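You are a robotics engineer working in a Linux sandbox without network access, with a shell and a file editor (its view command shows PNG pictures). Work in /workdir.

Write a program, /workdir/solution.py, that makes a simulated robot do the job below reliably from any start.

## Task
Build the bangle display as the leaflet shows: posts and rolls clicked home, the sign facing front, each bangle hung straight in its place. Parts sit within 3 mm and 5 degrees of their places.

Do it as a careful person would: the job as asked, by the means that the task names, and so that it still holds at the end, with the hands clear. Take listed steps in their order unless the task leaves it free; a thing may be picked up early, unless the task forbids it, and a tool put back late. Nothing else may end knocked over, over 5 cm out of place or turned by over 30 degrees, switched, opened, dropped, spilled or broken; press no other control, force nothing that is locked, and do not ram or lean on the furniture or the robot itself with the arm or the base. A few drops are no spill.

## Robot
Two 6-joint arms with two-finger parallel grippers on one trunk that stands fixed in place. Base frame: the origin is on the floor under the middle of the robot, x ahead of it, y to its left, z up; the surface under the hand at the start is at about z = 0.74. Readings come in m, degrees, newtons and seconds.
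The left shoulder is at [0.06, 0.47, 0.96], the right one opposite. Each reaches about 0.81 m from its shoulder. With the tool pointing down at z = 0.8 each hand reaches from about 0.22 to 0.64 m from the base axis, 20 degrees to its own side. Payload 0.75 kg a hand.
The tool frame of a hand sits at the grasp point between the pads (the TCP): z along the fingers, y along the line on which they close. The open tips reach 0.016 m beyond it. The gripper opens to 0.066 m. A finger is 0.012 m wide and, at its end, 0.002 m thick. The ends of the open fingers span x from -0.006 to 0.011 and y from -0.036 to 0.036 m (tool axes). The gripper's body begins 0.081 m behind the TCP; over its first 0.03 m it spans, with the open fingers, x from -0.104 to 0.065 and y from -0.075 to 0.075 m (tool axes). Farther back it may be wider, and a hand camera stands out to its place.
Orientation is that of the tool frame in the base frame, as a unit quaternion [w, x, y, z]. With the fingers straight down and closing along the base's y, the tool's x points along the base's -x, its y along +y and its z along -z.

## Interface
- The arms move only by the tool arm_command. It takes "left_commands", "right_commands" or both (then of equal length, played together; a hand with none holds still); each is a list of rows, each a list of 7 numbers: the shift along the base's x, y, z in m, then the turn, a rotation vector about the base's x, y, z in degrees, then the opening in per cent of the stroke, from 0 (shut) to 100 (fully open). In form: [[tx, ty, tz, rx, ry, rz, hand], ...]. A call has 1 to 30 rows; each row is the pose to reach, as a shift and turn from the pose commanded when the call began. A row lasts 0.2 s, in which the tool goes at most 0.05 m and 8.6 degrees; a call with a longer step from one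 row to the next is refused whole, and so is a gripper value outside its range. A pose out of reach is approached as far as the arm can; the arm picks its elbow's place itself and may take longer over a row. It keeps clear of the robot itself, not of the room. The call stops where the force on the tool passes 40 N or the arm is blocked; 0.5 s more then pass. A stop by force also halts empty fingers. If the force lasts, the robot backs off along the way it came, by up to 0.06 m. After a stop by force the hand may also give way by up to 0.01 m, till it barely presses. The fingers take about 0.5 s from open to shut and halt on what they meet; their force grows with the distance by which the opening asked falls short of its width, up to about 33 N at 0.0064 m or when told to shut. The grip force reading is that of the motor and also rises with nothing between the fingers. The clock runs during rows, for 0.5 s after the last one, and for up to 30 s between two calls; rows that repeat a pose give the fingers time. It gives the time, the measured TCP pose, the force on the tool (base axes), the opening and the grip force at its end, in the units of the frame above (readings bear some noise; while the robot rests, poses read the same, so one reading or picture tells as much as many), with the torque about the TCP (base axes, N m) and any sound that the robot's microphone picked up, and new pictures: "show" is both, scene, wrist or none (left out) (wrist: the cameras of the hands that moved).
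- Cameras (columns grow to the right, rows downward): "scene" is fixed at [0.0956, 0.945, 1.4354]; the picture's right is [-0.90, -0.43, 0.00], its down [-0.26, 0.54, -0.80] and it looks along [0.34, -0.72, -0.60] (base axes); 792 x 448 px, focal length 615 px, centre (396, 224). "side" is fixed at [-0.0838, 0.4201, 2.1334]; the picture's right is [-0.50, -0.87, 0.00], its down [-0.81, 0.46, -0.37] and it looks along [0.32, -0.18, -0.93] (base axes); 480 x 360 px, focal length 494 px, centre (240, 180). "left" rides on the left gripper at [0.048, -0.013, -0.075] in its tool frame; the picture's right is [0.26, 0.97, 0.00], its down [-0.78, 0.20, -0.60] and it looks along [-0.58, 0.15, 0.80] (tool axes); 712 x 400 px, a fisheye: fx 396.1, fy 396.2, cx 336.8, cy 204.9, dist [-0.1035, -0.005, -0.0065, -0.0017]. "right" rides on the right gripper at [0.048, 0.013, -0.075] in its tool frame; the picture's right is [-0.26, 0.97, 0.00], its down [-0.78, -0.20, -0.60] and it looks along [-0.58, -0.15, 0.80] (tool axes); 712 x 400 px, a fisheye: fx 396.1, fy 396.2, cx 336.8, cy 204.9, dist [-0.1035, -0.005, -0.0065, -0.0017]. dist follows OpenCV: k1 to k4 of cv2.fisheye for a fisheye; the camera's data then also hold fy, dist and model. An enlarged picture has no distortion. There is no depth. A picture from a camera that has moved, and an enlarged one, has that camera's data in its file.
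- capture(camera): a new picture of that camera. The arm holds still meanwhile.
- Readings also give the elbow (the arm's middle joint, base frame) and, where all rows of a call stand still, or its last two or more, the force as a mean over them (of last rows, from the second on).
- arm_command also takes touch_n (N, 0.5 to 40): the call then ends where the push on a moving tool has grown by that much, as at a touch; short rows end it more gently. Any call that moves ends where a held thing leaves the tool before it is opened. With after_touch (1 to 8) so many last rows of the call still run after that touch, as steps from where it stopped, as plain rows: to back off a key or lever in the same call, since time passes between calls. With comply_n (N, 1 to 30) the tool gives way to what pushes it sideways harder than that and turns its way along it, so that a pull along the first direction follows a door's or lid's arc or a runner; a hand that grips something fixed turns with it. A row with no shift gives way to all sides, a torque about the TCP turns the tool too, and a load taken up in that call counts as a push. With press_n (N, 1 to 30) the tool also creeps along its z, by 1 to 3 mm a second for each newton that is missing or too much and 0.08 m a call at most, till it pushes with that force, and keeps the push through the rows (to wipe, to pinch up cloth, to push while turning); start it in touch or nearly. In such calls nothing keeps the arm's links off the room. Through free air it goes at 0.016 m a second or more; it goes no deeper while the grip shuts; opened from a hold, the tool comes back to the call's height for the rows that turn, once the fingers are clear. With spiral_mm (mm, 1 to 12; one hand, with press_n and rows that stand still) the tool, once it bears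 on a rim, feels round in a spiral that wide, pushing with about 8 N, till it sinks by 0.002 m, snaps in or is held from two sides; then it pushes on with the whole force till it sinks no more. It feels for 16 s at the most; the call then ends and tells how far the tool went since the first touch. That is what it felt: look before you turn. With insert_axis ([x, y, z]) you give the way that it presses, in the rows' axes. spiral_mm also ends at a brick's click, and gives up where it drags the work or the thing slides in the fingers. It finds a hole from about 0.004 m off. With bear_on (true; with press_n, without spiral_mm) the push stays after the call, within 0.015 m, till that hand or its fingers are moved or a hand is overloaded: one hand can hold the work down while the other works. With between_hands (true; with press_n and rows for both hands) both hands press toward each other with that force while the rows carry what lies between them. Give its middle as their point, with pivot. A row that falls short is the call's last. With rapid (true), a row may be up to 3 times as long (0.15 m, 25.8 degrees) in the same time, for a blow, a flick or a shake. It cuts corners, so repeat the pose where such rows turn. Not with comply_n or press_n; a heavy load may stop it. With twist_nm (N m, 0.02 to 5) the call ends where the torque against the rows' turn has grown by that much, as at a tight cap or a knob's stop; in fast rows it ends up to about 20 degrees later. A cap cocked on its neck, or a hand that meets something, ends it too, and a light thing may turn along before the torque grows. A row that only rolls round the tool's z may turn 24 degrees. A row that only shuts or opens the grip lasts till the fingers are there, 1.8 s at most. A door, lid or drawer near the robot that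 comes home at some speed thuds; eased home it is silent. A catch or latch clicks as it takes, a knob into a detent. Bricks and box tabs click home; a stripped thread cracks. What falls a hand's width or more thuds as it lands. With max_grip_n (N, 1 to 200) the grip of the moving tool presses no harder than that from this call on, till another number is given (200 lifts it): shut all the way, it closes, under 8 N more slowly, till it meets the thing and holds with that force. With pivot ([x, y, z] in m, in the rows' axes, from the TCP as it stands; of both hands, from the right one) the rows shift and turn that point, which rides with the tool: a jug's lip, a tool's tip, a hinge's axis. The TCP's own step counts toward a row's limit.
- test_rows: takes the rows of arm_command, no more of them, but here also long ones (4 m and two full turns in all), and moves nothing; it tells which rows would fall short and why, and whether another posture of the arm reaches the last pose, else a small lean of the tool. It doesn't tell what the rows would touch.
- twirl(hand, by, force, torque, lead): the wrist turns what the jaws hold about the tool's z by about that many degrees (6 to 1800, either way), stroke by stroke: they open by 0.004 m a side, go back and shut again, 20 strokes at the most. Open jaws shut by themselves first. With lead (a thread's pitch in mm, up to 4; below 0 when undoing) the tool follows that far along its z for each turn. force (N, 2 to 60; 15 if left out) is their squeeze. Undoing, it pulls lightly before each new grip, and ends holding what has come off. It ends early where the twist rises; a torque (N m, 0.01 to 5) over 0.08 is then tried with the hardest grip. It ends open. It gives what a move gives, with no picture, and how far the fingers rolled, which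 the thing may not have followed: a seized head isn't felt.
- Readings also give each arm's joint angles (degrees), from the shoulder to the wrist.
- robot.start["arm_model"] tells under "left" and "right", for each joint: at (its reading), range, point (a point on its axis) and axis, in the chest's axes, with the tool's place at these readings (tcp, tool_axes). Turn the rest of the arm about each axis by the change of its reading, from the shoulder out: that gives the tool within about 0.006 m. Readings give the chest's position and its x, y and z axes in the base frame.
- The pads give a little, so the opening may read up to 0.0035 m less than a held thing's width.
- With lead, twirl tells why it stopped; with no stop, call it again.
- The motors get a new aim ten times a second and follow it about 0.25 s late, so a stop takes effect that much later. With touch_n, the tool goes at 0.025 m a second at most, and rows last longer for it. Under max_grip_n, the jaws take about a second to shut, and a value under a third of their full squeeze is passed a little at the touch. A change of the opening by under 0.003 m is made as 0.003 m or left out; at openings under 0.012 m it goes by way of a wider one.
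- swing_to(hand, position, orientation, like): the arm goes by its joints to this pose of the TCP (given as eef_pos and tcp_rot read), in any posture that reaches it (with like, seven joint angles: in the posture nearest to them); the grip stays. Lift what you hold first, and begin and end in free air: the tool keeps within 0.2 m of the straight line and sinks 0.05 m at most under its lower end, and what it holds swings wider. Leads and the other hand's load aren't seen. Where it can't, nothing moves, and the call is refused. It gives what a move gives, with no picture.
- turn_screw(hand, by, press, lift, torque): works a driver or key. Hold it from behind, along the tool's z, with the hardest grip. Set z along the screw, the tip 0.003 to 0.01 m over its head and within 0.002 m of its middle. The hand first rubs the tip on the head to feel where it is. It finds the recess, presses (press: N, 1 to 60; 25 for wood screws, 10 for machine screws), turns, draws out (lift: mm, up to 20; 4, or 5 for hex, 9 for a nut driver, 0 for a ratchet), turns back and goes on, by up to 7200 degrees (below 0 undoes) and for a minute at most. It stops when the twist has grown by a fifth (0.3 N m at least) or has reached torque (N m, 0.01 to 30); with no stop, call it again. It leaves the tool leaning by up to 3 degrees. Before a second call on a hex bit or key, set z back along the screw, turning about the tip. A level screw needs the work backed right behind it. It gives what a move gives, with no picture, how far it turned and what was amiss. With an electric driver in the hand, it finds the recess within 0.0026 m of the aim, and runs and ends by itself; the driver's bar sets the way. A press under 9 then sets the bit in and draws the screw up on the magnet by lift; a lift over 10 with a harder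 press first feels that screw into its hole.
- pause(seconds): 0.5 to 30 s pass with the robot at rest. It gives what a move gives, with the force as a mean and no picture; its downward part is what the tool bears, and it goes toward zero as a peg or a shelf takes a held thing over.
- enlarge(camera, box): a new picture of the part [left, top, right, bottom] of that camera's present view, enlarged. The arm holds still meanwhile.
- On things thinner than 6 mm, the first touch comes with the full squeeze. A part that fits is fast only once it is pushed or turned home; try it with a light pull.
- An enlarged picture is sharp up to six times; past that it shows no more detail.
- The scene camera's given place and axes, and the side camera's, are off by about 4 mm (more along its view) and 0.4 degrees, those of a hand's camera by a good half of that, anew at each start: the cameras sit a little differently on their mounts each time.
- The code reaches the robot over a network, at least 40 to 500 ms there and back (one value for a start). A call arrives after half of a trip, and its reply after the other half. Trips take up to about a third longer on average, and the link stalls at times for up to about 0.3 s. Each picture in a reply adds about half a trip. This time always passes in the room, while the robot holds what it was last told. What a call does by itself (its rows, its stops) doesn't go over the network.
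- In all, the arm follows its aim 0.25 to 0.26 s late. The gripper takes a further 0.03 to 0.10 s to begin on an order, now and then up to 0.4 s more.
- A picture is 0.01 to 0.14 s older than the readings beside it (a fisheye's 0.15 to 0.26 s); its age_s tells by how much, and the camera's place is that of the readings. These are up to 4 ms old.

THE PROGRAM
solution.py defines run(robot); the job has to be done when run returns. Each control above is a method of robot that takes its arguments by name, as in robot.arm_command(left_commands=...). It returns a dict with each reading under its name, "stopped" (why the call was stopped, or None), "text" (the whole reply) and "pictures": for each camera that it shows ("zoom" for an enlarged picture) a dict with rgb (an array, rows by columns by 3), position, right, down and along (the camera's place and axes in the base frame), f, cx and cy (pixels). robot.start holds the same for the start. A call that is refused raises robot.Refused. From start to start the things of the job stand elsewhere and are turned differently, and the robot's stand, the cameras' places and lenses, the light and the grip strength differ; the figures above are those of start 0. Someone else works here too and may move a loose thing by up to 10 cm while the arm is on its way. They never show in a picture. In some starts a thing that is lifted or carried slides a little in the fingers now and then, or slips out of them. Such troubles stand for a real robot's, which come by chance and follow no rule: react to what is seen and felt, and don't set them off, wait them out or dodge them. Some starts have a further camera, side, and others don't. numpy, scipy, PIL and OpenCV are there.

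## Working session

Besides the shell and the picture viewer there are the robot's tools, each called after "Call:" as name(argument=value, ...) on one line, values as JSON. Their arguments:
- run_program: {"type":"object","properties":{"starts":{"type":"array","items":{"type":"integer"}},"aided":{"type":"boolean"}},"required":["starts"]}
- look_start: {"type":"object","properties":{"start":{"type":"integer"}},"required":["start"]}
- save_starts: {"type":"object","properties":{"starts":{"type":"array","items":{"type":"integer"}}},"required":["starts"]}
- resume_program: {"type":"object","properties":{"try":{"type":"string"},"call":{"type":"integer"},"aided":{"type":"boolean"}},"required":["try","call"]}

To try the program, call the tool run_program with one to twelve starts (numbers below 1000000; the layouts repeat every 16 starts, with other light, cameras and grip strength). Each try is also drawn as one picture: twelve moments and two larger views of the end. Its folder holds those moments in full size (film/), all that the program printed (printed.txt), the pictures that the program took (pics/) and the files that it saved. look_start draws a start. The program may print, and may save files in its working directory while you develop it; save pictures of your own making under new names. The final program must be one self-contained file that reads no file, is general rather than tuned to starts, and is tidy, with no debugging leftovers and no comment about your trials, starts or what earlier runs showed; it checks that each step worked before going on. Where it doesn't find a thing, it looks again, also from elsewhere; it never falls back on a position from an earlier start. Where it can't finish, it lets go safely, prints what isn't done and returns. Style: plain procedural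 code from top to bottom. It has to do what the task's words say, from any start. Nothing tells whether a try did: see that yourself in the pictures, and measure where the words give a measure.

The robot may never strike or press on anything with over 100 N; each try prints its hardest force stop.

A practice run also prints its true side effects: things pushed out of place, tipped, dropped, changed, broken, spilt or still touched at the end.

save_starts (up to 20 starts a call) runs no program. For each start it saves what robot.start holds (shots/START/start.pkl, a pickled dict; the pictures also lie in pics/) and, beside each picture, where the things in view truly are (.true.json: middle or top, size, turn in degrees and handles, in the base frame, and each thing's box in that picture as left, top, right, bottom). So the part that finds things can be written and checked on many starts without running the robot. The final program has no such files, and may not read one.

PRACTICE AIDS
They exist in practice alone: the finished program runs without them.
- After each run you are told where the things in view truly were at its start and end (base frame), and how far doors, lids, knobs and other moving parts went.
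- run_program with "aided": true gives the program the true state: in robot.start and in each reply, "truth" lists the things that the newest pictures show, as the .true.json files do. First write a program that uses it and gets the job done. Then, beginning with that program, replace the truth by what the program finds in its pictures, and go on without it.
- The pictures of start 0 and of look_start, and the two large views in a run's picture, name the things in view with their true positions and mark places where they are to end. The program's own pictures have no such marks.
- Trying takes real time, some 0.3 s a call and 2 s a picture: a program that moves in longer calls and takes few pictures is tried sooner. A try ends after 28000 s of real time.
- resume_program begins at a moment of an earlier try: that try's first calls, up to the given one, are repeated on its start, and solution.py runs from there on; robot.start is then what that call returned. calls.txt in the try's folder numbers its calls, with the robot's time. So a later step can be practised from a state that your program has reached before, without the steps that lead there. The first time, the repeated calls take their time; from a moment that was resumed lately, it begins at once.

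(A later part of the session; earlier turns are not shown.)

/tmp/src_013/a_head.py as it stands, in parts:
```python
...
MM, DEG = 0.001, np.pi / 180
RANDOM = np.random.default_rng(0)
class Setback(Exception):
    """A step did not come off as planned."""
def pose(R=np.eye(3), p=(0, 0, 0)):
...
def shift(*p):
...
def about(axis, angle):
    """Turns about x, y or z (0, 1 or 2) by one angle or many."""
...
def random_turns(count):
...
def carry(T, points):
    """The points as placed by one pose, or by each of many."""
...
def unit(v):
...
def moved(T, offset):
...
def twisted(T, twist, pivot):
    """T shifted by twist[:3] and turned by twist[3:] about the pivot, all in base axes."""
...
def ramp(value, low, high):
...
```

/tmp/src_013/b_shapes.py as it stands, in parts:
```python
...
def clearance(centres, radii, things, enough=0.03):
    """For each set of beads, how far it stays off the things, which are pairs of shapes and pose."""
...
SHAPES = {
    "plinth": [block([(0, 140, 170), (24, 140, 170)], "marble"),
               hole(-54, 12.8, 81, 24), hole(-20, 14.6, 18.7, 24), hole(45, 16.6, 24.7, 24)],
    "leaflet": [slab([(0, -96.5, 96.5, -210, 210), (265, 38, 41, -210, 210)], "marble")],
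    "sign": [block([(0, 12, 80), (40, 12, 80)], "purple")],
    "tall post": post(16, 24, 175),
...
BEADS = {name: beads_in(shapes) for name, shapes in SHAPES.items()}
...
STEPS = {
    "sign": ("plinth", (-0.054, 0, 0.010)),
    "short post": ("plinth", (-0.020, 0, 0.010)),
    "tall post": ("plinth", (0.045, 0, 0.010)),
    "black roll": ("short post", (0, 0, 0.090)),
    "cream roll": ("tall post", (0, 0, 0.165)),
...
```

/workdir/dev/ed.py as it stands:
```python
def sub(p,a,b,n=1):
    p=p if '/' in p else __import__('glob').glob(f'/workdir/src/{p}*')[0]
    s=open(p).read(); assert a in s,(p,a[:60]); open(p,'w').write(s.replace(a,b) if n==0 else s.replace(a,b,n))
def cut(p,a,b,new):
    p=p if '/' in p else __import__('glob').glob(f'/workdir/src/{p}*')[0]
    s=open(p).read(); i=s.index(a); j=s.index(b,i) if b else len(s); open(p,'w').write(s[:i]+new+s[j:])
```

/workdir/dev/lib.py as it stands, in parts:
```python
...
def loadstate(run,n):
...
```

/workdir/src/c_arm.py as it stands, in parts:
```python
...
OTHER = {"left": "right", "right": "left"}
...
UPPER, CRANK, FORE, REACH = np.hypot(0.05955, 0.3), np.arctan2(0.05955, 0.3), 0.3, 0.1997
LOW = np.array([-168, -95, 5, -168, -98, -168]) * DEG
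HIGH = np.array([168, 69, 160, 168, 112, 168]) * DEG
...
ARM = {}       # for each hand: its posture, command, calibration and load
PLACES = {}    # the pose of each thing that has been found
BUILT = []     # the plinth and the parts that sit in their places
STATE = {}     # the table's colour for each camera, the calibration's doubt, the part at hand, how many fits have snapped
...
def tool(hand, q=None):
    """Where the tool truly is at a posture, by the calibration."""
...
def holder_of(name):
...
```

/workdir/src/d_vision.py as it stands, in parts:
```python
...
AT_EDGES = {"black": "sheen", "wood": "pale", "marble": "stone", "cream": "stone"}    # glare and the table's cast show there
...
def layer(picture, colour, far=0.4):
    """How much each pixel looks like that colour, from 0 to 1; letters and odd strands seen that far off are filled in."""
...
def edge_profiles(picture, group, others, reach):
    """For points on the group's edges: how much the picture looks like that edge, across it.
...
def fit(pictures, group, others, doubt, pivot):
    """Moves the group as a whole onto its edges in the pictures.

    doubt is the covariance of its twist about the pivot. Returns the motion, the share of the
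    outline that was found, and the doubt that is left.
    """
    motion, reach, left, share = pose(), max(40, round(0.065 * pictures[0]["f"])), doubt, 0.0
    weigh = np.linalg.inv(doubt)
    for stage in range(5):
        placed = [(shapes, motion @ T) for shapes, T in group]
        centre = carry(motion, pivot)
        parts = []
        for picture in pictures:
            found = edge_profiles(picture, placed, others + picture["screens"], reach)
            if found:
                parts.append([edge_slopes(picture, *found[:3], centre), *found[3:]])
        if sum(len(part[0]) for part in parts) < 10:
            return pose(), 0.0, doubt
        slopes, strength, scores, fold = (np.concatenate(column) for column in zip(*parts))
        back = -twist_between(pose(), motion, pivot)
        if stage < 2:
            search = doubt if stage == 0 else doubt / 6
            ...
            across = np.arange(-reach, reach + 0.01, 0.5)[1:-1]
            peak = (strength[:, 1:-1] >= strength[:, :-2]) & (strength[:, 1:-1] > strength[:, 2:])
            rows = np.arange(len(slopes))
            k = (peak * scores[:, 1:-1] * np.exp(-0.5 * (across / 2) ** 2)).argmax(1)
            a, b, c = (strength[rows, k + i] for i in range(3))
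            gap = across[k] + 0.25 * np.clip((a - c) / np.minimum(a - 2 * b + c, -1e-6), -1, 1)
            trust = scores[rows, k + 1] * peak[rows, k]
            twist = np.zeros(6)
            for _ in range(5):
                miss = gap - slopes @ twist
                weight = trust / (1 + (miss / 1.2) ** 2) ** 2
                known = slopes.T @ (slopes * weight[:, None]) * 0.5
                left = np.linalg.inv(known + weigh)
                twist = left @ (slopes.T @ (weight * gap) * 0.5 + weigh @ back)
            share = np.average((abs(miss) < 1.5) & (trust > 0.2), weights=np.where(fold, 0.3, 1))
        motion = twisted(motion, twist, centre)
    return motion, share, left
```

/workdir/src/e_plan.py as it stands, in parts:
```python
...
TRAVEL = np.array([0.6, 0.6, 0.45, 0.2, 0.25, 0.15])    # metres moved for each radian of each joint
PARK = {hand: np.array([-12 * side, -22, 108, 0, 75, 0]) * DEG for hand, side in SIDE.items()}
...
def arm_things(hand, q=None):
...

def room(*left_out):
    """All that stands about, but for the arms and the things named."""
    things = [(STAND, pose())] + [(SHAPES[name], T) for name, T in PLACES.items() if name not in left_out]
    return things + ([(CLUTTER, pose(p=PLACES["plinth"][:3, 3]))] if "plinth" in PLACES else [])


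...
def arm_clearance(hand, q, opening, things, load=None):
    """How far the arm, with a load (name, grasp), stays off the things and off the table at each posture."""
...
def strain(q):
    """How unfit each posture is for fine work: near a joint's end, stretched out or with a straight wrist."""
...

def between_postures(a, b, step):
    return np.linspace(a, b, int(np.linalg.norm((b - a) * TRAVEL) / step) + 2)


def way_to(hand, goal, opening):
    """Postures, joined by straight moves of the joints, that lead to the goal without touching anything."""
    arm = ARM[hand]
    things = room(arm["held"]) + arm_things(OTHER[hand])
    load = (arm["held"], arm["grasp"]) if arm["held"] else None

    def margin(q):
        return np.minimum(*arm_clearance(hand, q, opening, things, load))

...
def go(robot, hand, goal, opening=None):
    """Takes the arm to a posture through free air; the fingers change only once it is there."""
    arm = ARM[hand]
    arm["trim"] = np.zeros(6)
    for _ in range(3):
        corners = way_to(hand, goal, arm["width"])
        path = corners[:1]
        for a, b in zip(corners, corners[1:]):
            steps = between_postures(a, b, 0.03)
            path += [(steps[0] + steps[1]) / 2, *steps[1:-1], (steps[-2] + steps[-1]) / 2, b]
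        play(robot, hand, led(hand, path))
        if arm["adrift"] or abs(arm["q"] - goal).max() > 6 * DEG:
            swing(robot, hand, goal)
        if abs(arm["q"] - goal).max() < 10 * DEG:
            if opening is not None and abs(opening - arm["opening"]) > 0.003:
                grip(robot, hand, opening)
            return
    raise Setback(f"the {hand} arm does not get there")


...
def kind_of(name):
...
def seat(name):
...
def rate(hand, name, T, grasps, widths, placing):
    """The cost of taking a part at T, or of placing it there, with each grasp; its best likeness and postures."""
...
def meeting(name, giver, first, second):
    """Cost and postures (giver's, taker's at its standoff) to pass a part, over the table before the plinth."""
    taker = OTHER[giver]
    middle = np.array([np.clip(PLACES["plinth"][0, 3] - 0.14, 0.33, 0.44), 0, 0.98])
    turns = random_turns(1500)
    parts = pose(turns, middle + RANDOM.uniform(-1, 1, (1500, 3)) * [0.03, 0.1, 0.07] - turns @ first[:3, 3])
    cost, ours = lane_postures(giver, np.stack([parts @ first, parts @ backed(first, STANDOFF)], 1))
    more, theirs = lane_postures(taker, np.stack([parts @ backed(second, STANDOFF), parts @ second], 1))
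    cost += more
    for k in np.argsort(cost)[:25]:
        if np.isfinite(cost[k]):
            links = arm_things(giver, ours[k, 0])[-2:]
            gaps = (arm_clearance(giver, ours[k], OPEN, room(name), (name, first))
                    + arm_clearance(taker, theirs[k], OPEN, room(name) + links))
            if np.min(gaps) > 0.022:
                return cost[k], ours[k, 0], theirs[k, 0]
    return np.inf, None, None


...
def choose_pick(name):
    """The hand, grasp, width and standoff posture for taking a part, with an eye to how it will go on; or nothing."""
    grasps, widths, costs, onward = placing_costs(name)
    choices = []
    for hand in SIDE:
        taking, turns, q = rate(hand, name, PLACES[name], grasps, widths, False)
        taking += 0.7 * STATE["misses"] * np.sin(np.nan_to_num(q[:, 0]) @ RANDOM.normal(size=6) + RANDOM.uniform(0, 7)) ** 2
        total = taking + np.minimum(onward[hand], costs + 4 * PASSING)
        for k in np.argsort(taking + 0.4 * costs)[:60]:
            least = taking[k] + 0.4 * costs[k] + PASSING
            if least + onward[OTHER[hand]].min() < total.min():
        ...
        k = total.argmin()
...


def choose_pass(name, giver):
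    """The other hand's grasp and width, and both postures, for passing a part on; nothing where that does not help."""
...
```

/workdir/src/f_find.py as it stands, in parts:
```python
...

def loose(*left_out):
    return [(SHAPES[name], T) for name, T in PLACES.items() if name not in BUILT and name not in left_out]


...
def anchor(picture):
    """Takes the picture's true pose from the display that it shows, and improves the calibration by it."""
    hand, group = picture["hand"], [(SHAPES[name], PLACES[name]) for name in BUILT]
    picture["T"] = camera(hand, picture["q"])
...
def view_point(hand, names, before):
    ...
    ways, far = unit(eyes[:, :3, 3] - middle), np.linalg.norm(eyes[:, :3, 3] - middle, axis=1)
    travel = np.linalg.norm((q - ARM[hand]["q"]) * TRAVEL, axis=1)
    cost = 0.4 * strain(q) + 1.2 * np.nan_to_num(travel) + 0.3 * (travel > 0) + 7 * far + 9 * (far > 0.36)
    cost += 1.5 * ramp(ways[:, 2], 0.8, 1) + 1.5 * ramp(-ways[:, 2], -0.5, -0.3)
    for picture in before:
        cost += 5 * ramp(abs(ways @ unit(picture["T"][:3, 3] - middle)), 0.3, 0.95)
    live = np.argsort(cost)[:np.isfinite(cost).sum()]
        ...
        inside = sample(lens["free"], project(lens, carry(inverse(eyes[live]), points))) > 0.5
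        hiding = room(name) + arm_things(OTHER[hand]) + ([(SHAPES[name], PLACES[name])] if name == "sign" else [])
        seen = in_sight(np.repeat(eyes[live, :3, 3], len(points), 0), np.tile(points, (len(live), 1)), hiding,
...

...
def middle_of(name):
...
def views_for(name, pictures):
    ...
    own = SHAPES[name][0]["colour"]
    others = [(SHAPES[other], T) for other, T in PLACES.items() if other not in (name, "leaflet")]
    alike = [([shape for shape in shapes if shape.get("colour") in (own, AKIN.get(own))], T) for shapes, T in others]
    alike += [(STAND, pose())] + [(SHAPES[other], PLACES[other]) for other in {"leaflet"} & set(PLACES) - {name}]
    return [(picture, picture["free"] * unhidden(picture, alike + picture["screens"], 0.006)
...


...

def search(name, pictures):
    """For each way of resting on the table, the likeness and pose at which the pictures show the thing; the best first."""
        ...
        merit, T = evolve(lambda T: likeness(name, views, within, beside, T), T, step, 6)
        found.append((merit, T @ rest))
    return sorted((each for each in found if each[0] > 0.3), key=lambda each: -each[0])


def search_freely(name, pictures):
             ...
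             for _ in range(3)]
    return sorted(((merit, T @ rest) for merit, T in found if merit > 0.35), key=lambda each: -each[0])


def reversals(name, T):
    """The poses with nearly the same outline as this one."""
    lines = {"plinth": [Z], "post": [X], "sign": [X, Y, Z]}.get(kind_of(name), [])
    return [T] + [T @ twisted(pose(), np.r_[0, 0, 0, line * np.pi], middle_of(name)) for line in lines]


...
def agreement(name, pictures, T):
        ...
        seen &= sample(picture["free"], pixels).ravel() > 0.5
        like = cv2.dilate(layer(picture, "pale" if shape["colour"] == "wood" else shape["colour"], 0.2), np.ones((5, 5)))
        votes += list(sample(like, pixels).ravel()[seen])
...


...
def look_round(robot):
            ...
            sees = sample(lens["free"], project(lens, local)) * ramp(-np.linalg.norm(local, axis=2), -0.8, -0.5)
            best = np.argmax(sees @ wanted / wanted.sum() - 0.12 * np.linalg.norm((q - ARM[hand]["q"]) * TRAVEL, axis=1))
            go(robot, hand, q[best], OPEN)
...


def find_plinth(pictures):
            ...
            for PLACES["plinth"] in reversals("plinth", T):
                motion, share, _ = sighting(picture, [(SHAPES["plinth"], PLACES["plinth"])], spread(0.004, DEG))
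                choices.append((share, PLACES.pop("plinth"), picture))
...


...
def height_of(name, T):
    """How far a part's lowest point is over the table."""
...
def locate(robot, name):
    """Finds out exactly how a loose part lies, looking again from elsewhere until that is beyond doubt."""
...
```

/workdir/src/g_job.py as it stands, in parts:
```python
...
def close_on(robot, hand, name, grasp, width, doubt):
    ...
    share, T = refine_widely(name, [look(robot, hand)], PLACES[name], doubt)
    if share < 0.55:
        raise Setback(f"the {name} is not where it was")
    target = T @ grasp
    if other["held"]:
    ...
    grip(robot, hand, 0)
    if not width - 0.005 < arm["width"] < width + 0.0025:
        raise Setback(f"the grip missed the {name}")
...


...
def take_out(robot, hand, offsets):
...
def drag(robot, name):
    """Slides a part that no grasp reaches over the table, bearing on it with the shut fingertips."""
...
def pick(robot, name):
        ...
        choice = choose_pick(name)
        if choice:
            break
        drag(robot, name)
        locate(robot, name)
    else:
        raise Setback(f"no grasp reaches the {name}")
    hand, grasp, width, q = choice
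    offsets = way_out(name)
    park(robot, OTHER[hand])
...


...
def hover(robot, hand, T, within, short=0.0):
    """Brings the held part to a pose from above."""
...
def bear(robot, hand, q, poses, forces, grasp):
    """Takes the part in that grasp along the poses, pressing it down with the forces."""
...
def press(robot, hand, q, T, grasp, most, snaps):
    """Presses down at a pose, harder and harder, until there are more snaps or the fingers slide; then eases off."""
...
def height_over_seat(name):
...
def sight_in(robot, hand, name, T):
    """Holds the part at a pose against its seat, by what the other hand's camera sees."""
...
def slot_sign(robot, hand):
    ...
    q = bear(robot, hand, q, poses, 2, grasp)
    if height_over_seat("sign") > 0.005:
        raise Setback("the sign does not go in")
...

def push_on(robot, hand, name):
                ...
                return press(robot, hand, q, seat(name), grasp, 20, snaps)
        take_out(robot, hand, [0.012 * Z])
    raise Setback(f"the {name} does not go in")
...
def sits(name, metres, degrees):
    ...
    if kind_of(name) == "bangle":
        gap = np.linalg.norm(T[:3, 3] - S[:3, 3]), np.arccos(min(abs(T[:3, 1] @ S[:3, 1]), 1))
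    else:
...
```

```bash
cd /workdir && cat dev/lib.py dev/plan_test.py dev/mk
```

```text
import sys,glob,json,pickle
for f in sorted(glob.glob('/workdir/src/*.py')): exec(compile(open(f).read(),f,'exec'))
from PIL import Image
np.set_printoptions(suppress=True,linewidth=200,precision=2)
def campose(c): return pose(Rotation.from_matrix(np.array([c['right'],c['down'],c['along']]).T).as_matrix(),c['position'])
def rd(r,h):
    w,x,y,z=r[h+'_tcp_rot']; return pose(Rotation.from_quat([x,y,z,w]).as_matrix(),r[h+'_eef_pos'])
def loadpic(f):
    c=json.load(open(f[:-4]+'.json')); c['rgb']=cv2.imread(f)[...,::-1].copy(); c['T']=campose(c); prepare(c); c['free']=np.ones(c['rgb'].shape[:2],np.float32); c['screens']=[]; return c
def truth(s):
    th={}
    for c in ['scene','side','left','right']:
        for t in json.load(open(f'/workdir/shots/{s}/pics/000_{c}.true.json'))['things']: th[t['name']]=t
    return th
def draw(im,c,group,col=(255,0,0),k=1,others=[]):
    f=edge_profiles(c,group,others,2)
    if f:
      for u in (f[1]+.5)*k-.5:
        x,y=int(round(u[0])),int(round(u[1]))
        if 0<=x<im.shape[1]-1 and 0<=y<im.shape[0]-1: im[y:y+1+(k>1),x:x+1+(k>1)]=col
def finger_free(c,Ttool,w,grow=7):
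    m=np.zeros(c['rgb'].shape[:2],np.uint8)
    for s in fingers(w):
        P=(s['a'][:,None]+np.linspace(0,1,6)[:,None]*(s['b']-s['a'])[:,None]).reshape(-1,3)
        cv2.fillConvexPoly(m,cv2.convexHull(project(c,carry(Ttool,P)).clip(-2000,2000).astype(np.int32)),1)
    if 'dist' in c:
        yy,xx=np.mgrid[:m.shape[0],:m.shape[1]]; m[np.hypot(xx-c['cx'],yy-c['cy'])>365]=1
    return 1-cv2.dilate(m,np.ones((2*grow+1,)*2)).astype(np.float32)
def tile(ims,n,f='/tmp/a.png',scale=1):
    h=max(i.shape[0] for i in ims); w=max(i.shape[1] for i in ims)
    ims=[np.pad(i,((0,h-i.shape[0]),(0,w-i.shape[1]),(0,0))) for i in ims]; ims+=[ims[0]*0]*(-len(ims)%n)
    im=np.vstack([np.hstack(ims[k:k+n]) for k in range(0,len(ims),n)])
    if scale!=1: im=cv2.resize(im,None,fx=scale,fy=scale,interpolation=cv2.INTER_AREA)
    Image.fromarray(im).save(f)
def true_pose(t):
    n=t['name']; c=np.array(t['centre']); Rz=lambda a:turn(Z*a*DEG); y=t['yaw']
    if 'bangle' in n: return [pose(turn(X*np.pi/2),c)]
    if 'plinth' in n: return [pose(Rz(y+90),c-Z*.012)]
    if 'sign' in n: return [pose(Rz(y+90),c-Z*.02)]
    if 'post' in n:
        R=Rz(y+90)@turn(Y*np.pi/2); return [pose(Q,c-Q[:,2]*t['size'][2]/2) for Q in (R,Rz(180)@R)]
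    R=Rz(y+90); Rs=[R] if t['tilt']<40 else [R@turn(Y*s*t['tilt']*DEG) for s in(1,-1)]
    return [pose(Q,c-Q[:,2]*.019) for Q in Rs]
import gzip
def loadlook(run,n):
    f=glob.glob(f'/workdir/runs/{run}*/look{n:03d}.pkl')[0]
    c,A,P,B,S=pickle.load(gzip.open(f))
    for d,e in ((ARM,A),(PLACES,P),(STATE,S)): d.clear(); d.update(e)
    BUILT[:]=B; c['free']=c['free'].astype(np.float32); c['screens']=arm_things(OTHER[c['hand']]); prepare(c,S.get((c['hand'],'table'))); return c
def loadstate(run,n):
    _,A,P,B,S=pickle.load(gzip.open(glob.glob(f'/workdir/runs/{run}*/state{n:03d}.pkl')[0]))
    for d,e in ((ARM,A),(PLACES,P),(STATE,S)): d.clear(); d.update(e)
    BUILT[:]=B
    for v in STATE.values():
        if isinstance(v,dict) and 'free' in v: v['free']=v['free'].astype(np.float32)
exec(open('dev/lib.py').read())
import time
def init():
    for h in SIDE: ARM[h]=dict(q=PARK[h].copy(),offsets=np.zeros(6),base=pose(),width=OPEN,held=None,grasp=None,opening=OPEN)
    PLACES.clear(); STATE.update(misses=0); BUILT[:]=["plinth"]
if __name__=='__main__':
  for s in map(int,sys.argv[1:]):
    init(); th=truth(s)
    for n,t in th.items():
        if n=='leaflet': PLACES[n]=pose(turn(Z*(t['yaw']+90)*DEG),np.array(t['centre'])*[1,1,0]+Z*.74); continue
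        m={'marble plinth':'plinth','name sign':'sign'}.get(n,n); Ts=true_pose(t); PLACES[m]=Ts[0]
        if 'post' in n: PLACES[m]=max(Ts,key=lambda T:T[1,2]*(1 if 'short' in n else -1))
    print('== start',s,PLACES['plinth'][:2,3])
    for n in STEPS:
        t0=time.time(); txt=''
        try:
            h,g,w,q=choose_pick(n); T=PLACES[n]@g; txt=f'pick {h[0]} z{T[:3,2]} q{(q/DEG).round().astype(int)} at{(g[:3,3]*1e3).round()}'; ARM[h].update(grasp=g,width=w)
            for k in range(3):
                c,tu,q=rate(h,n,seat(n),g[None],np.array([w]),True)
                if np.isfinite(c[0]) and c[0]<6: break
                r=choose_pass(n,h)
                if not r:
                    P,qq=choose_rest(n,h); PLACES[n]=P; txt+=f' DOWN({c[0]:.1f}) {P[:3,3]} x{P[:3,0]} z{P[:3,2]}'; ARM[h]['width']=OPEN; h,g,w,q=choose_pick(n); ARM[h].update(grasp=g,width=w); continue
                g,w,qa,qb=r; ARM[h]['width']=OPEN; h=OTHER[h]; ARM[h].update(grasp=g,width=w); txt+=f' PASS({c[0]:.1f})'
            T=seat(n)@tu[0]@g; txt+=f' | place {h[0]} c{c[0]:.1f} z{T[:3,2]} y{T[:3,1]} at{((T[:3,3]-seat(n)[:3,3])*1e3).round()} q{(q[0,0]/DEG).round().astype(int)}'; ARM[h]['width']=OPEN
        except Setback as e: txt+=' FAIL '+str(e)
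        PLACES[n]=seat(n); BUILT.append(n); print(n[:7].ljust(7),txt.replace('  ',' '),'%.1fs'%(time.time()-t0))
#!/bin/bash
cd /workdir; cat src/*.py dev/hooks.py "$@" > solution.py; python3 -c "exec(open('solution.py').read())"
```

```bash
cd /workdir && grep -h -i "setback" runs/017_start*/log.txt | sed 's/^ *[0-9]* *//' | sort | uniq -c | sort -rn; for d in runs/017_start*; do echo $d $(tail -1 $d/log.txt | cut -c1-50); done; dev/lg 017_start119 235 262
```

```text
      9 SETBACK the blue bangle is not to be found
      3 SETBACK the sign sits badly
      3 SETBACK the black roll is not where it was
      2 SETBACK the sign is not to be found
      2 SETBACK the cream roll is not where it was
      1 SETBACK the tall post does not go in
      1 SETBACK the grip missed the short post
      1 SETBACK the cream roll slipped out
      1 SETBACK the cream roll is not seen where it should be
      1 SETBACK the blue bangle slipped out
      1 SETBACK the blue bangle sits badly
      1 SETBACK no hand reaches the sign
runs/017_start114 491 end t=1459 real 1624 cpu 115 ['plinth', 'short
runs/017_start117 461 end t=1410 real 1611 cpu 142 ['plinth', 'short
runs/017_start118 480 end t=1493 real 1688 cpu 141 ['plinth', 'short
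runs/017_start119 536 end t=1479 real 1644 cpu 122 ['plinth', 'short
runs/017_start121 522 end t=1607 real 1779 cpu 153 ['plinth', 'short
runs/017_start122 453 end t=1500 real 1609 cpu 130 ['plinth', 'short
runs/017_start123 601 end t=1617 real 1765 cpu 120 ['plinth', 'short
runs/017_start124 660 end t=1740 real 1909 cpu 132 ['plinth', 'short
runs/017_start125 542 end t=1812 real 1903 cpu 141 ['plinth', 'short
runs/017_start126 659 end t=1819 real 1938 cpu 145 ['plinth', 'short
runs/017_start127 730 end t=1929 real 2000 cpu 155 ['plinth', 'sign'
runs/017_start128 477 end t=1346 real 1558 cpu 135 ['plinth', 'short
237 refine black roll 2 0.95 [-0.13 -0.34 0.32]mm [-0.1 -0.14 0.53]deg o237_025
237 observed black roll [0.03 -0.05 0.32]mm [-0.1 -0.14 0.51]deg truth ([0.535, 0.001, 0.859], -89.0, 0)
237 build_in cream roll t=617
237 locate cream roll t=617
243 anchor right True 0.77 [-3.29 -0.68 -6.8]mm [1.3 -0.23 -0.42]deg 
243 refine cream roll 2 0.50 [7.04 -0.61 -1.89]mm [-4.18 -16.61 -0.49]deg o243_026
243 refine cream roll 2 0.43 [3.96 0.42 -2.2]mm [-2.49 -10.81 -0.47]deg o243_027
243 refine cream roll 2 0.22 [-2.01 -2.73 -6.11]mm [7.42 -1.93 -2.58]deg o243_028
243 refine cream roll 2 0.51 [-0.24 4.6 -0.32]mm [1.04 2.59 0.11]deg o243_029
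246 located cream roll [669. -233. 759.] err [1. 0. 0.] z [-0. -0.01 1.] o246_030
246 pick cream roll t=648
246 choice right z [0.53 0.55 -0.64] y [0.83 -0.23 0.5] at [2. 36. 29.] [10. 45. 89. 81. 28. 31.]
250 refine cream roll 1 1.00 [-0.02 -0.46 0.01]mm [0.1 0.04 0.17]deg o250_031
253 ease 2 [0.1 -0.55 0.09]mm [0.06 0.01 0.17]deg trim [0. 0. 0. 0. 0. 0.]
254 grip right 0 -> 24.7 32.1
255 put cream roll t=674
256 >> arm_command stopped in row 5 (right hand): the held thing left the tool; the commanded pose is now the measured one []
256 SETBACK the cream roll slipped out
256 free_hands t=677
259 swing right
260 survey t=687
262 swing left
```

```bash
cd /workdir && grep -n "slipped" -B12 runs/017_start127/log.txt | head -30 | cut -c1-170; ls runs/017_start127/state*
```

```text
164-253  refine cream roll 2 0.84 [ 0.7  -0.35  0.2 ]mm [ 0.04 -0.66  1.28]deg o253_026
165-253  observed cream roll [0.2  0.04 0.2 ]mm [ 0.04 -0.66  1.32]deg truth ([0.5, 0.049, 0.934], -90.0, 0)
166-253 build_in blue bangle t=717
167-253  locate blue bangle t=717
168-255   located blue bangle [314. 127. 745.] err [ 2.  1. -0.] z [-0.83  0.56 -0.  ] o255_027
169-255  pick blue bangle t=723
170-255   choice right z [ 0.51  0.44 -0.74] y [-0.65  0.76 -0.  ] at [ 16.  14. -31.] [ 72.  45.  85. -59.  26.  80.]
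171-260   refine blue bangle 1 0.85 [ 0.96 -0.22  0.2 ]mm [-0.08 -0.04 -0.  ]deg o260_028
172-264   ease 3 [-0.85 -0.47  0.64]mm [0.22 0.16 0.08]deg trim [-0.1   0.04  0.2  -0.4  -0.22  0.45]
173-265   grip right 0 -> 9.0 31.5
174-266  put blue bangle t=755
175-267      >> arm_command stopped in row 28 (right hand): the held thing left the tool; the commanded pose is now the measured one ['heard: thud']
176:267   SETBACK the blue bangle slipped out
runs/017_start127/state000.pkl
runs/017_start127/state021.pkl
runs/017_start127/state025.pkl
runs/017_start127/state036.pkl
runs/017_start127/state037.pkl
runs/017_start127/state059.pkl
runs/017_start127/state061.pkl
runs/017_start127/state070.pkl
runs/017_start127/state072.pkl
runs/017_start127/state100.pkl
runs/017_start127/state102.pkl
runs/017_start127/state110.pkl
runs/017_start127/state123.pkl
runs/017_start127/state154.pkl
runs/017_start127/state156.pkl
runs/017_start127/state165.pkl
runs/017_start127/state167.pkl
runs/017_start127/state207.pkl
runs/017_start127/state211.pkl
runs/017_start127/state221.pkl
runs/017_start127/state222.pkl
runs/017_start127/state253.pkl
runs/017_start127/state255.pkl
runs/017_start127/state266.pkl
runs/017_start127/state267.pkl
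runs/017_start127/state288.pkl
runs/017_start127/state303.pkl
runs/017_start127/state340.pkl
runs/017_start127/state357.pkl
runs/017_start127/state412.pkl
runs/017_start127/state449.pkl
runs/017_start127/state462.pkl
runs/017_start127/state482.pkl
runs/017_start127/state495.pkl
runs/017_start127/state550.pkl
runs/017_start127/state604.pkl
runs/017_start127/state659.pkl
runs/017_start127/state673.pkl
runs/017_start127/state729.pkl
```

```bash
cd /workdir && cat > /tmp/e1.py <<'EOF'
exec(open('/workdir/dev/ed.py').read())
cut('e','def way_to(','def go(','''def thread_way(ends, free):
    """Postures that lead from one end to the other by free moves, found by growing a random tree from each end."""
    trees = [[[end]] for end in ends]
    for count in range(1500):
        grown, other = trees[count % 2], trees[1 - count % 2]
        wish = ends[0] + RANDOM.uniform(-0.1, 1.1) * (ends[1] - ends[0]) + RANDOM.normal((0, -0.35, 0, 0, 0, 0), 0.45)
        branch = min(grown, key=lambda path: travel(path[-1], wish))
        wish = wish.clip(LOW, HIGH)
        tip = branch[-1] + (wish - branch[-1]) * min(1, RANDOM.uniform(0.03, 0.25) / travel(branch[-1], wish))
        if not free(branch[-1], tip):
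            continue
        grown.append(branch + [tip])
        facing = min(other, key=lambda path: travel(path[-1], tip))
        if free(tip, facing[-1]):
            path = (grown[-1] + facing[::-1])[::1 - 2 * (count % 2)]
            short = path[:1]
            while len(path) > 1:
                k = next((k for k in range(len(path) - 1, 1, -1) if free(path[0], path[k])), 1)
                path = path[k:]
                short.append(path[0])
            return short
    raise Setback("an arm finds no free way")


def kept_low(hand, corners, free):
    """The way bent so that a load stays low and over the table."""
    def cost(a, b):
        x, _, z = np.moveaxis(tool(hand, np.linspace(a, b, 5))[..., :3, 3], -1, 0)
        return travel(a, b) * (1 + 15 * (z - 0.86).clip(0) + 20 * (0.28 - x).clip(0)).mean(0)

    path = [q for a, b in zip(corners, corners[1:]) for q in between_postures(a, b, 0.2)[:-1]] + corners[-1:]
    for k in list(range(1, len(path) - 1)) * 14:
        before, after = path[k - 1], path[k + 1]
        tries = path[k] + RANDOM.normal(size=(100, 6)) * RANDOM.uniform(0.01, 0.12, (100, 1)) / TRAVEL ** 0.7
        tries = tries[(tries > LOW).all(1) & (tries < HIGH).all(1) & (tries[:, 2] > CRANK + 20 * DEG)]
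        gains = cost(before, path[k]) + cost(path[k], after) - cost(before + 0 * tries, tries) - cost(tries, after + 0 * tries)
        best = [tries[i] for i in np.argsort(-gains)[:4] if gains[i] > 0.01]
        path[k] = next((q for q in best if free(before, q) and free(q, after)), path[k])
    return path


def way_to(hand, goal):
    """Postures, joined by straight moves of the joints, that lead to the goal without touching anything."""
    arm = ARM[hand]
    things = room(arm["held"]) + arm_things(OTHER[hand])
    load = (arm["held"], arm["grasp"]) if arm["held"] else None

    def margin(q):
        return np.minimum(*arm_clearance(hand, q, arm["width"], things, load))

    ends = np.array([arm["q"], goal])
    tight = margin(ends)

    def free(a, b):
        q = between_postures(a, b, 0.012)
        return (margin(q) >= (tight - 0.002 + 0.12 * travel(q[:, None], ends)).min(1).clip(max=0.022)).all()

    corners = list(ends) if free(*ends) else thread_way(ends, free)
    return kept_low(hand, corners, free) if load else corners


''')
sub('e','''def between_postures(a, b, step):
    return np.linspace(a, b, int(np.linalg.norm((b - a) * TRAVEL) / step) + 2)''','''def travel(a, b):
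    return np.linalg.norm((b - a) * TRAVEL, axis=-1)


def between_postures(a, b, step):
    return np.linspace(a, b, int(travel(a, b) / step) + 2)''')
sub('e','corners = way_to(hand, goal, arm["width"])','corners = way_to(hand, goal)')
sub('e','steps = between_postures(a, b, 0.03)','steps = between_postures(a, b, 0.02 if arm["held"] else 0.03)')
sub('f','''    travel = np.linalg.norm((q - ARM[hand]["q"]) * TRAVEL, axis=1)
    cost = 0.4 * strain(q) + 1.2 * np.nan_to_num(travel) + 0.3 * (travel > 0) + 7 * far + 9 * (far > 0.36)''','''    trips = np.nan_to_num(travel(q, ARM[hand]["q"]))
    cost = 0.4 * strain(q) + 1.2 * trips + 0.3 * (trips > 0) + 7 * far + 9 * (far > 0.36)''')
sub('f','0.12 * np.linalg.norm((q - ARM[hand]["q"]) * TRAVEL, axis=1))','0.12 * travel(q, ARM[hand]["q"]))')
EOF
python3 /tmp/e1.py
cat > dev/low_test.py <<'EOF'
exec(open('dev/lib.py').read())
import time,re
for run in sys.argv[1:]:
    d=glob.glob(f'runs/{run}*')[0]
    for l in open(d+'/log.txt'):
        m=re.match(r'\s*(\d+)\s+put (.*) t=',l)
        if not m: continue
        loadstate(run,int(m[1])); name=m[2]; hand=holder_of(name); arm=ARM[hand]
        cost,turns,q=rate(hand,name,seat(name),arm['grasp'][None],np.array([arm['width']]),True)
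        if cost[0]<7: goal=q[0,0]; tag='seat'
        else:
            p=choose_pass(name,hand)
            if not p: continue
            goal=p[2]; tag='pass'
        ARM[OTHER[hand]]['q']=PARK[OTHER[hand]]
        out=[]
        for low in (0,1):
            kl=kept_low
            if not low: kept_low=lambda h,c,f:c
            t0=time.time(); RANDOM=np.random.default_rng(1); c=way_to(hand,goal); t=time.time()-t0; kept_low=kl
            qs=np.concatenate([between_postures(a,b,.01) for a,b in zip(c,c[1:])]); p=tool(hand,qs)[:,:3,3]
            out.append(f'n{len(c)} len{len(qs)/100:.2f} zmax{p[:,2].max():.2f} zmean{p[:,2].mean():.2f} xmin{p[:,0].min():.2f} {t:.1f}s')
        print(run[-3:],name[:7].ljust(7),tag,f'{p[-1,2]:.2f}',' | '.join(out))
EOF
python3 dev/low_test.py 017_start127 017_start119 017_start123
```

```text
127 sign    seat 0.84 n2 len0.26 zmax0.84 zmean0.83 xmin0.26 0.0s | n3 len0.28 zmax0.84 zmean0.83 xmin0.26 0.0s
127 short p seat 0.86 n4 len0.84 zmax0.86 zmean0.84 xmin0.37 0.0s | n6 len0.83 zmax0.86 zmean0.84 xmin0.37 0.1s
127 tall po pass 1.03 n2 len0.37 zmax1.03 zmean0.89 xmin0.30 0.0s | n3 len0.41 zmax1.03 zmean0.87 xmin0.30 0.0s
127 black r seat 0.92 n4 len0.72 zmax1.14 zmean0.99 xmin0.44 0.0s | n6 len0.50 zmax0.92 zmean0.88 xmin0.42 0.3s
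127 cream r seat 1.00 n2 len0.67 zmax1.00 zmean0.90 xmin0.46 0.0s | n5 len0.75 zmax1.00 zmean0.87 xmin0.46 0.3s
127 blue ba seat 0.83 n4 len1.12 zmax1.16 zmean1.00 xmin0.33 0.1s | n7 len1.07 zmax1.02 zmean0.89 xmin0.33 0.9s
119 short p seat 0.87 n3 len0.99 zmax1.05 zmean0.93 xmin0.48 0.0s | n7 len0.83 zmax0.87 zmean0.84 xmin0.48 0.2s
119 tall po seat 0.96 n3 len1.01 zmax1.05 zmean0.97 xmin0.56 0.0s | n7 len0.84 zmax0.96 zmean0.89 xmin0.56 0.5s
119 black r seat 0.92 n3 len0.58 zmax1.20 zmean1.03 xmin0.53 0.0s | n5 len0.44 zmax1.06 zmean0.94 xmin0.53 0.3s
119 cream r seat 0.99 n3 len0.75 zmax1.15 zmean1.04 xmin0.60 0.0s | n6 len0.56 zmax0.99 zmean0.87 xmin0.60 0.3s
119 cream r seat 0.99 n3 len0.52 zmax0.99 zmean0.92 xmin0.59 0.0s | n4 len0.52 zmax0.99 zmean0.90 xmin0.59 0.2s
119 blue ba seat 0.84 n4 len1.24 zmax1.23 zmean1.02 xmin0.40 0.1s | n8 len1.04 zmax1.06 zmean0.92 xmin0.40 0.9s
119 orange  seat 0.83 n5 len1.19 zmax1.18 zmean0.96 xmin0.43 0.3s | n9 len1.15 zmax1.01 zmean0.88 xmin0.43 1.0s
119 green b pass 0.98 n2 len0.64 zmax0.98 zmean0.86 xmin0.36 0.0s | n5 len0.71 zmax0.98 zmean0.84 xmin0.36 0.1s
119 pink ba pass 1.00 n2 len0.33 zmax1.00 zmean0.88 xmin0.40 0.0s | n3 len0.36 zmax1.00 zmean0.87 xmin0.40 0.0s
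123 sign    seat 0.84 n3 len1.13 zmax1.11 zmean0.96 xmin0.44 0.1s | n8 len1.00 zmax0.86 zmean0.84 xmin0.44 0.2s
123 short p seat 0.87 n4 len0.69 zmax0.87 zmean0.85 xmin0.54 0.0s | n5 len0.61 zmax0.87 zmean0.84 xmin0.54 0.1s
123 tall po pass 0.94 n3 len0.97 zmax0.94 zmean0.89 xmin0.42 0.0s | n7 len1.01 zmax0.94 zmean0.85 xmin0.42 0.2s
123 tall po seat 0.93 n2 len0.03 zmax0.94 zmean0.94 xmin0.64 0.0s | n2 len0.03 zmax0.94 zmean0.94 xmin0.64 0.0s
123 black r seat 0.92 n3 len0.81 zmax1.19 zmean1.02 xmin0.58 0.0s | n6 len0.74 zmax0.99 zmean0.89 xmin0.55 0.4s
123 cream r pass 0.94 n3 len0.87 zmax1.11 zmean0.99 xmin0.45 0.0s | n6 len0.81 zmax0.97 zmean0.88 xmin0.45 0.5s
123 blue ba pass 1.00 n2 len0.34 zmax1.00 zmean0.89 xmin0.41 0.0s | n3 len0.37 zmax1.00 zmean0.88 xmin0.41 0.0s
123 orange  seat 0.83 n4 len1.18 zmax1.18 zmean0.93 xmin0.43 0.2s | n8 len1.07 zmax0.97 zmean0.86 xmin0.43 0.8s
123 green b pass 1.04 n3 len0.97 zmax1.08 zmean1.02 xmin0.44 0.0s | n7 len0.86 zmax1.04 zmean0.86 xmin0.43 0.2s
123 pink ba pass 1.04 n2 len0.40 zmax1.04 zmean0.90 xmin0.45 0.0s | n3 len0.45 zmax1.04 zmean0.87 xmin0.45 0.0s
```

```bash
cd /workdir && python3 - <<'EOF'
import glob,re,collections
W=collections.defaultdict(list)
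for f in glob.glob('runs/01[37]_start*/log.txt'):
    name=None
    for l in open(f):
        m=re.search(r'build_in (.*) t=',l)
        if m: name=m[1]
        m=re.search(r'grip \w+ 0 -> ([\d.]+)',l)
        if m: W[name.split()[-1] if 'post' not in name else name].append(float(m[1]))
for k,v in W.items(): print(k,sorted(v))
EOF
```

```text
sign [10.6, 10.7, 10.8, 10.8, 10.8, 10.8, 10.8, 10.8, 10.8, 10.8, 10.8, 10.8, 10.8, 10.8, 10.9, 10.9, 10.9, 10.9, 10.9, 10.9, 10.9, 10.9, 10.9, 10.9, 10.9, 10.9, 10.9, 11.0, 11.0]
short post [0.0, 0.0, 16.7, 16.7, 16.7, 16.7, 16.7, 16.8, 16.8, 16.8, 16.8, 16.8, 16.8, 16.8, 16.8, 16.8, 16.8, 16.8, 16.8, 16.9, 16.9, 17.0, 17.0, 17.0, 17.0, 17.0, 17.0]
tall post [14.8, 22.7, 22.7, 22.8, 22.8, 22.8, 22.8, 22.8, 22.8, 22.8, 22.9, 22.9, 22.9, 22.9, 22.9, 22.9, 22.9, 22.9, 22.9, 22.9, 22.9, 22.9, 22.9, 23.0, 23.0, 23.0, 23.0, 23.0, 23.0, 23.0, 23.0, 23.0, 23.0, 23.0, 23.1, 23.1, 23.2, 23.5]
roll [24.4, 24.4, 24.5, 24.5, 24.5, 24.5, 24.5, 24.5, 24.5, 24.5, 24.6, 24.6, 24.6, 24.6, 24.6, 24.6, 24.6, 24.6, 24.6, 24.6, 24.6, 24.6, 24.6, 24.6, 24.6, 24.6, 24.6, 24.6, 24.6, 24.6, 24.6, 24.6, 24.6, 24.6, 24.6, 24.6, 24.6, 24.6, 24.6, 24.7, 24.7, 24.7, 24.7, 24.7, 24.7, 24.7, 24.7, 24.8, 24.8, 24.8, 24.8, 24.8, 24.8, 24.8, 26.2]
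bangle [7.8, 8.4, 8.4, 8.5, 8.5, 8.5, 8.6, 8.6, 8.6, 8.6, 8.6, 8.6, 8.6, 8.6, 8.7, 8.7, 8.7, 8.8, 8.8, 8.8, 8.8, 8.8, 8.9, 8.9, 8.9, 8.9, 8.9, 9.0, 9.0, 9.0, 9.0, 9.0, 9.0, 9.0, 9.0, 9.0, 9.1, 9.1, 9.1, 9.1, 9.1, 9.1, 9.2, 9.2, 9.2, 9.2, 9.2, 9.2, 9.2, 9.2, 9.2, 9.2, 9.2, 9.2, 9.2, 9.2, 9.2, 9.2, 9.2, 9.3, 9.3, 9.4, 9.4, 9.4, 9.4, 9.4, 9.4, 9.4, 9.4, 9.4, 9.4, 9.5, 9.5, 9.5, 9.5, 9.5, 9.5, 9.5, 9.5, 9.5, 9.5, 9.6, 9.6, 9.6, 9.6, 9.6, 9.6, 9.6, 9.6, 9.6, 9.6, 9.6, 9.6, 9.6, 9.6, 9.6, 9.6, 9.6, 9.6, 9.6, 9.6, 9.7, 9.7, 9.7, 9.7, 9.7, 9.7, 9.7, 9.7, 9.7, 9.7, 9.7, 9.7, 9.7, 9.7, 9.7, 9.7, 9.7, 9.7, 9.7, 9.7, 9.7, 9.7, 9.7, 9.7, 9.8, 9.8, 9.8, 9.8, 9.8, 9.8, 9.8, 9.8, 9.8, 9.8, 9.8, 9.9, 9.9, 9.9, 9.9, 9.9, 9.9, 9.9, 9.9, 9.9, 9.9, 9.9, 9.9, 9.9, 9.9, 10.0]
```

```bash
cd /workdir && cat > /tmp/e2.py <<'EOF'
exec(open('/workdir/dev/ed.py').read())
cut('e','    def margin(q):','    corners = list(ends) if','''    def margins(q):
        return np.stack(arm_clearance(hand, q, arm["width"], things, load), -1)

    ends = np.array([arm["q"], goal])
    tight = margins(ends)

    def free(a, b):
        q = between_postures(a, b, 0.012)
        needed = (tight - 0.002 + [0.12, 0.2] * travel(q[:, None], ends)[..., None]).min(1)
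        return (margins(q) >= needed.clip(max=(0.022, 0.044))).all()

''')
sub('e','''    middle = np.array([np.clip(PLACES["plinth"][0, 3] - 0.14, 0.33, 0.44), 0, 0.98])
    turns = random_turns(1500)
    parts = pose(turns, middle + RANDOM.uniform(-1, 1, (1500, 3)) * [0.03, 0.1, 0.07] - turns @ first[:3, 3])
''','''    x = np.clip(PLACES["plinth"][0, 3] - 0.14, 0.33, 0.44)
    turns, spots = random_turns(2500), RANDOM.uniform((x - 0.03, -0.1, 0.84), (x + 0.03, 0.1, 1.05), (2500, 3))
    parts = pose(turns, spots - turns @ first[:3, 3])
''')
sub('e','''    cost += more
    for k in np.argsort(cost)[:25]:''','''    cost += more + 8 * (spots[:, 2] - 0.9)
    for k in np.argsort(cost)[:60]:''')
sub('e','''        taking += 0.7 * STATE["misses"] * np.sin(np.nan_to_num(q[:, 0]) @ RANDOM.normal(size=6) + RANDOM.uniform(0, 7)) ** 2
''','''        for tried in STATE.get((hand, name), []):
            taking += 2.5 * ramp(-abs(np.nan_to_num(q[:, 0]) - tried).max(1), -40 * DEG, -15 * DEG)
''')
sub('g','''        if choice:
            break
        drag(robot, name)
        locate(robot, name)
    else:
        raise Setback(f"no grasp reaches the {name}")
    hand, grasp, width, q = choice
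''','''        if choice or height_of(name, PLACES[name]) > 0.002:
            break
        drag(robot, name)
        locate(robot, name)
    if not choice:
        raise Setback(f"no grasp reaches the {name}")
    hand, grasp, width, q = choice
    STATE.setdefault((hand, name), []).append(q)
''')
sub('g','if height_over_seat("sign") > 0.005:','if height_over_seat("sign") > 0.0036:')
sub('f','''layer(picture, "pale" if shape["colour"] == "wood" else shape["colour"], 0.2)''','''layer(picture, AT_EDGES.get(shape["colour"], shape["colour"]), 0.2)''')
sub('f','''        found.append((merit, T @ rest))
    return sorted((each for each in found if each[0] > 0.3), key=lambda each: -each[0])''','''        if merit > 0.3 and not within_plinth(name, T @ rest):
            found.append((merit, T @ rest))
    return sorted(found, key=score, reverse=True)''')
sub('f','''    return sorted(((merit, T @ rest) for merit, T in found if merit > 0.35), key=lambda each: -each[0])''','''    return sorted(((merit, T @ rest) for merit, T in found if merit > 0.35), key=score, reverse=True)''')
sub('f','''def search(name, pictures):''','''def within_plinth(name, T):
    beads = BEADS[name][None]
    return name in STEPS and clearance(carry(T, beads[..., :3]), beads[0, :, 3], [placed("plinth")])[0] < -0.004


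def search(name, pictures):''')
sub('e','''def room(*left_out):''','''def placed(name):
    return SHAPES[name], PLACES[name]


def room(*left_out):''')
sub('e','''[(SHAPES[name], T) for name, T in PLACES.items() if name not in left_out]''','''[placed(name) for name in PLACES if name not in left_out]''')
sub('f','''[(SHAPES[name], T) for name, T in PLACES.items() if name not in BUILT and name not in left_out]''','''[placed(name) for name in PLACES if name not in BUILT]''')
sub('f','def loose(*left_out):','def loose():')
sub('f','[(SHAPES[name], PLACES[name]) for name in BUILT]','[placed(name) for name in BUILT]')
sub('f','([(SHAPES[name], PLACES[name])] if name == "sign" else [])','([placed(name)] if name == "sign" else [])')
sub('f','[(SHAPES[other], T) for other, T in PLACES.items() if other not in (name, "leaflet")]','[placed(other) for other in PLACES if other not in (name, "leaflet")]')
sub('f','[(SHAPES[other], PLACES[other]) for other in {"leaflet"}','[placed(other) for other in {"leaflet"}')
sub('f','[(SHAPES["plinth"], PLACES["plinth"])]','[placed("plinth")]')
sub('d','''        placed = [(shapes, motion @ T) for shapes, T in group]
''','''        shifted = [(shapes, motion @ T) for shapes, T in group]
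''')
sub('d','edge_profiles(picture, placed,','edge_profiles(picture, shifted,')
sub('f','''    lines = {"plinth": [Z], "post": [X], "sign": [X, Y, Z]}.get(kind_of(name), [])
    return [T] + [T @ twisted(pose(), np.r_[0, 0, 0, line * np.pi], middle_of(name)) for line in lines]''','''    halves = {"plinth": [Z], "post": [X, Z / 2, unit(X + Y)], "sign": [X, Y, Z]}.get(kind_of(name), [])
    return [T] + [T @ twisted(pose(), np.r_[0, 0, 0, half * np.pi], middle_of(name)) for half in halves]''')
sub('g','''    if share < 0.55:
        raise Setback(f"the {name} is not where it was")
    target = T @ grasp''','''    if share < 0.55 + 10 * np.linalg.norm(carry(T, middle_of(name)) - carry(PLACES[name], middle_of(name))).clip(max=0.03):
        raise Setback(f"the {name} is not where it was")
    target = T @ grasp''')
sub('g','if not width - 0.005 < arm["width"]','if not width - 0.0037 < arm["width"]')
cut('g','    for _ in range(5):\n        sight_in(robot, hand, name, shift(0, 0, depth + 0.012))','        take_out(robot, hand, [0.012 * Z])','''    for count in range(5):
        sight_in(robot, hand, name, shift(0, 0, depth + 0.012))
        aim = seat(name) @ pose(p=about(2, RANDOM.uniform(0, 2 * np.pi)) @ X * 0.0012 * (count > 1))
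        q, grasp = hover(robot, hand, moved(aim, (depth + 0.005) * Z), 0.0008), ARM[hand]["grasp"]
        q = bear(robot, hand, q, [moved(aim, z * Z) for z in np.linspace(0.004, -0.007, 8) + depth], 1, grasp)
        if height_over_seat(name) < 0.74 * depth:
            q = bear(robot, hand, q, [moved(aim, z * Z) for z in np.linspace(depth - 0.008, 0, 5)], 2, grasp)
            if height_over_seat(name) < 0.0065:
                return press(robot, hand, q, aim, grasp, 20, snaps)
''')
sub('f','''        cost += 5 * ramp(abs(ways @ unit(picture["T"][:3, 3] - middle)), 0.3, 0.95)''','''        cost += np.interp(abs(ways @ unit(picture["T"][:3, 3] - middle)), (0.3, 0.85, 0.98), (0, 4.2, 9))''')
sub('g','gap = np.linalg.norm(T[:3, 3] - S[:3, 3]), np.arccos','gap = np.linalg.norm((T - S)[:3, 3] * [1, 1, 0.6]), np.arccos')
EOF
python3 /tmp/e2.py; python3 dev/low_test.py 017_start127 017_start123 017_start124; grep -n "STATE.items" dev/hooks.py | head
```

```text
127 sign    seat 0.84 n3 len0.31 zmax0.89 zmean0.86 xmin0.26 0.0s | n3 len0.28 zmax0.84 zmean0.84 xmin0.26 0.0s
127 short p seat 0.86 n4 len0.84 zmax0.86 zmean0.84 xmin0.37 0.0s | n6 len0.84 zmax0.86 zmean0.84 xmin0.37 0.1s
127 tall po pass 0.86 n3 len0.68 zmax1.00 zmean0.90 xmin0.35 0.0s | n6 len0.53 zmax0.86 zmean0.84 xmin0.35 0.1s
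127 black r seat 0.92 n4 len0.72 zmax1.14 zmean0.99 xmin0.44 0.0s | n6 len0.48 zmax0.92 zmean0.87 xmin0.44 0.3s
127 cream r seat 1.00 n2 len0.67 zmax1.00 zmean0.90 xmin0.46 0.0s | n5 len0.75 zmax1.00 zmean0.88 xmin0.46 0.2s
127 blue ba seat 0.83 n4 len1.12 zmax1.16 zmean1.00 xmin0.33 0.1s | n7 len1.09 zmax1.02 zmean0.90 xmin0.33 0.7s
123 sign    seat 0.84 n3 len1.13 zmax1.11 zmean0.96 xmin0.44 0.0s | n8 len1.00 zmax0.86 zmean0.84 xmin0.44 0.2s
123 short p seat 0.87 n4 len0.69 zmax0.87 zmean0.85 xmin0.54 0.0s | n5 len0.66 zmax0.87 zmean0.84 xmin0.54 0.2s
123 tall po pass 0.90 n4 len0.89 zmax0.91 zmean0.88 xmin0.44 0.0s | n6 len0.88 zmax0.90 zmean0.86 xmin0.44 0.3s
123 tall po seat 0.93 n2 len0.03 zmax0.94 zmean0.94 xmin0.64 0.0s | n2 len0.03 zmax0.94 zmean0.94 xmin0.64 0.0s
123 black r seat 0.92 n3 len0.81 zmax1.19 zmean1.02 xmin0.58 0.0s | n6 len0.75 zmax0.99 zmean0.89 xmin0.55 0.4s
123 cream r pass 0.85 n3 len0.99 zmax1.12 zmean0.97 xmin0.44 0.0s | n7 len0.87 zmax0.97 zmean0.88 xmin0.44 0.4s
123 blue ba pass 0.88 n3 len0.95 zmax1.03 zmean0.95 xmin0.41 0.0s | n7 len0.82 zmax0.88 zmean0.84 xmin0.41 0.1s
123 orange  seat 0.83 n4 len1.52 zmax1.41 zmean1.11 xmin0.43 0.3s | n10 len1.15 zmax0.86 zmean0.84 xmin0.43 0.7s
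123 green b pass 0.87 n4 len0.80 zmax0.88 zmean0.87 xmin0.47 0.0s | n6 len0.74 zmax0.87 zmean0.84 xmin0.47 0.1s
123 pink ba pass 0.86 n3 len0.71 zmax0.86 zmean0.84 xmin0.42 0.0s | n5 len0.70 zmax0.86 zmean0.84 xmin0.42 0.1s
124 short p seat 0.86 n4 len0.72 zmax0.86 zmean0.84 xmin0.56 0.0s | n6 len0.71 zmax0.86 zmean0.84 xmin0.56 0.1s
124 tall po pass 0.93 n3 len0.82 zmax0.93 zmean0.88 xmin0.45 0.0s | n6 len0.86 zmax0.93 zmean0.85 xmin0.45 0.2s
124 black r seat 0.92 n3 len0.70 zmax1.18 zmean1.02 xmin0.58 0.0s | n5 len0.50 zmax0.92 zmean0.87 xmin0.58 0.3s
124 cream r pass 0.85 n4 len0.90 zmax0.97 zmean0.90 xmin0.43 0.1s | n7 len0.83 zmax0.88 zmean0.85 xmin0.43 0.3s
124 blue ba pass 0.89 n3 len0.90 zmax1.08 zmean0.97 xmin0.41 0.0s | n7 len0.74 zmax0.89 zmean0.84 xmin0.41 0.2s
124 orange  seat 0.83 n4 len1.06 zmax1.10 zmean0.94 xmin0.40 0.4s | n8 len0.98 zmax0.98 zmean0.85 xmin0.40 0.8s
124 green b pass 0.84 n4 len1.23 zmax1.10 zmean0.97 xmin0.31 0.0s | n8 len0.90 zmax0.86 zmean0.84 xmin0.41 0.3s
124 pink ba pass 0.86 n4 len0.72 zmax0.88 zmean0.85 xmin0.42 0.0s | n6 len0.68 zmax0.86 zmean0.84 xmin0.42 0.1s
84:    pickle.dump((DEV['n'], ARM, PLACES, BUILT, {k: slim(v) for k, v in STATE.items()}), gzip.open(f"state{DEV['n']:03d}.pkl", 'wb', 1))
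97:    pickle.dump((dict(slim(r), rgb=r['rgb']), ARM, PLACES, BUILT, {k: v for k, v in STATE.items() if not (isinstance(v, dict) and 'free' in v)}), gzip.open(f"look{DEV['n']:03d}.pkl", 'wb', 1)); DEV['last'] = r
```

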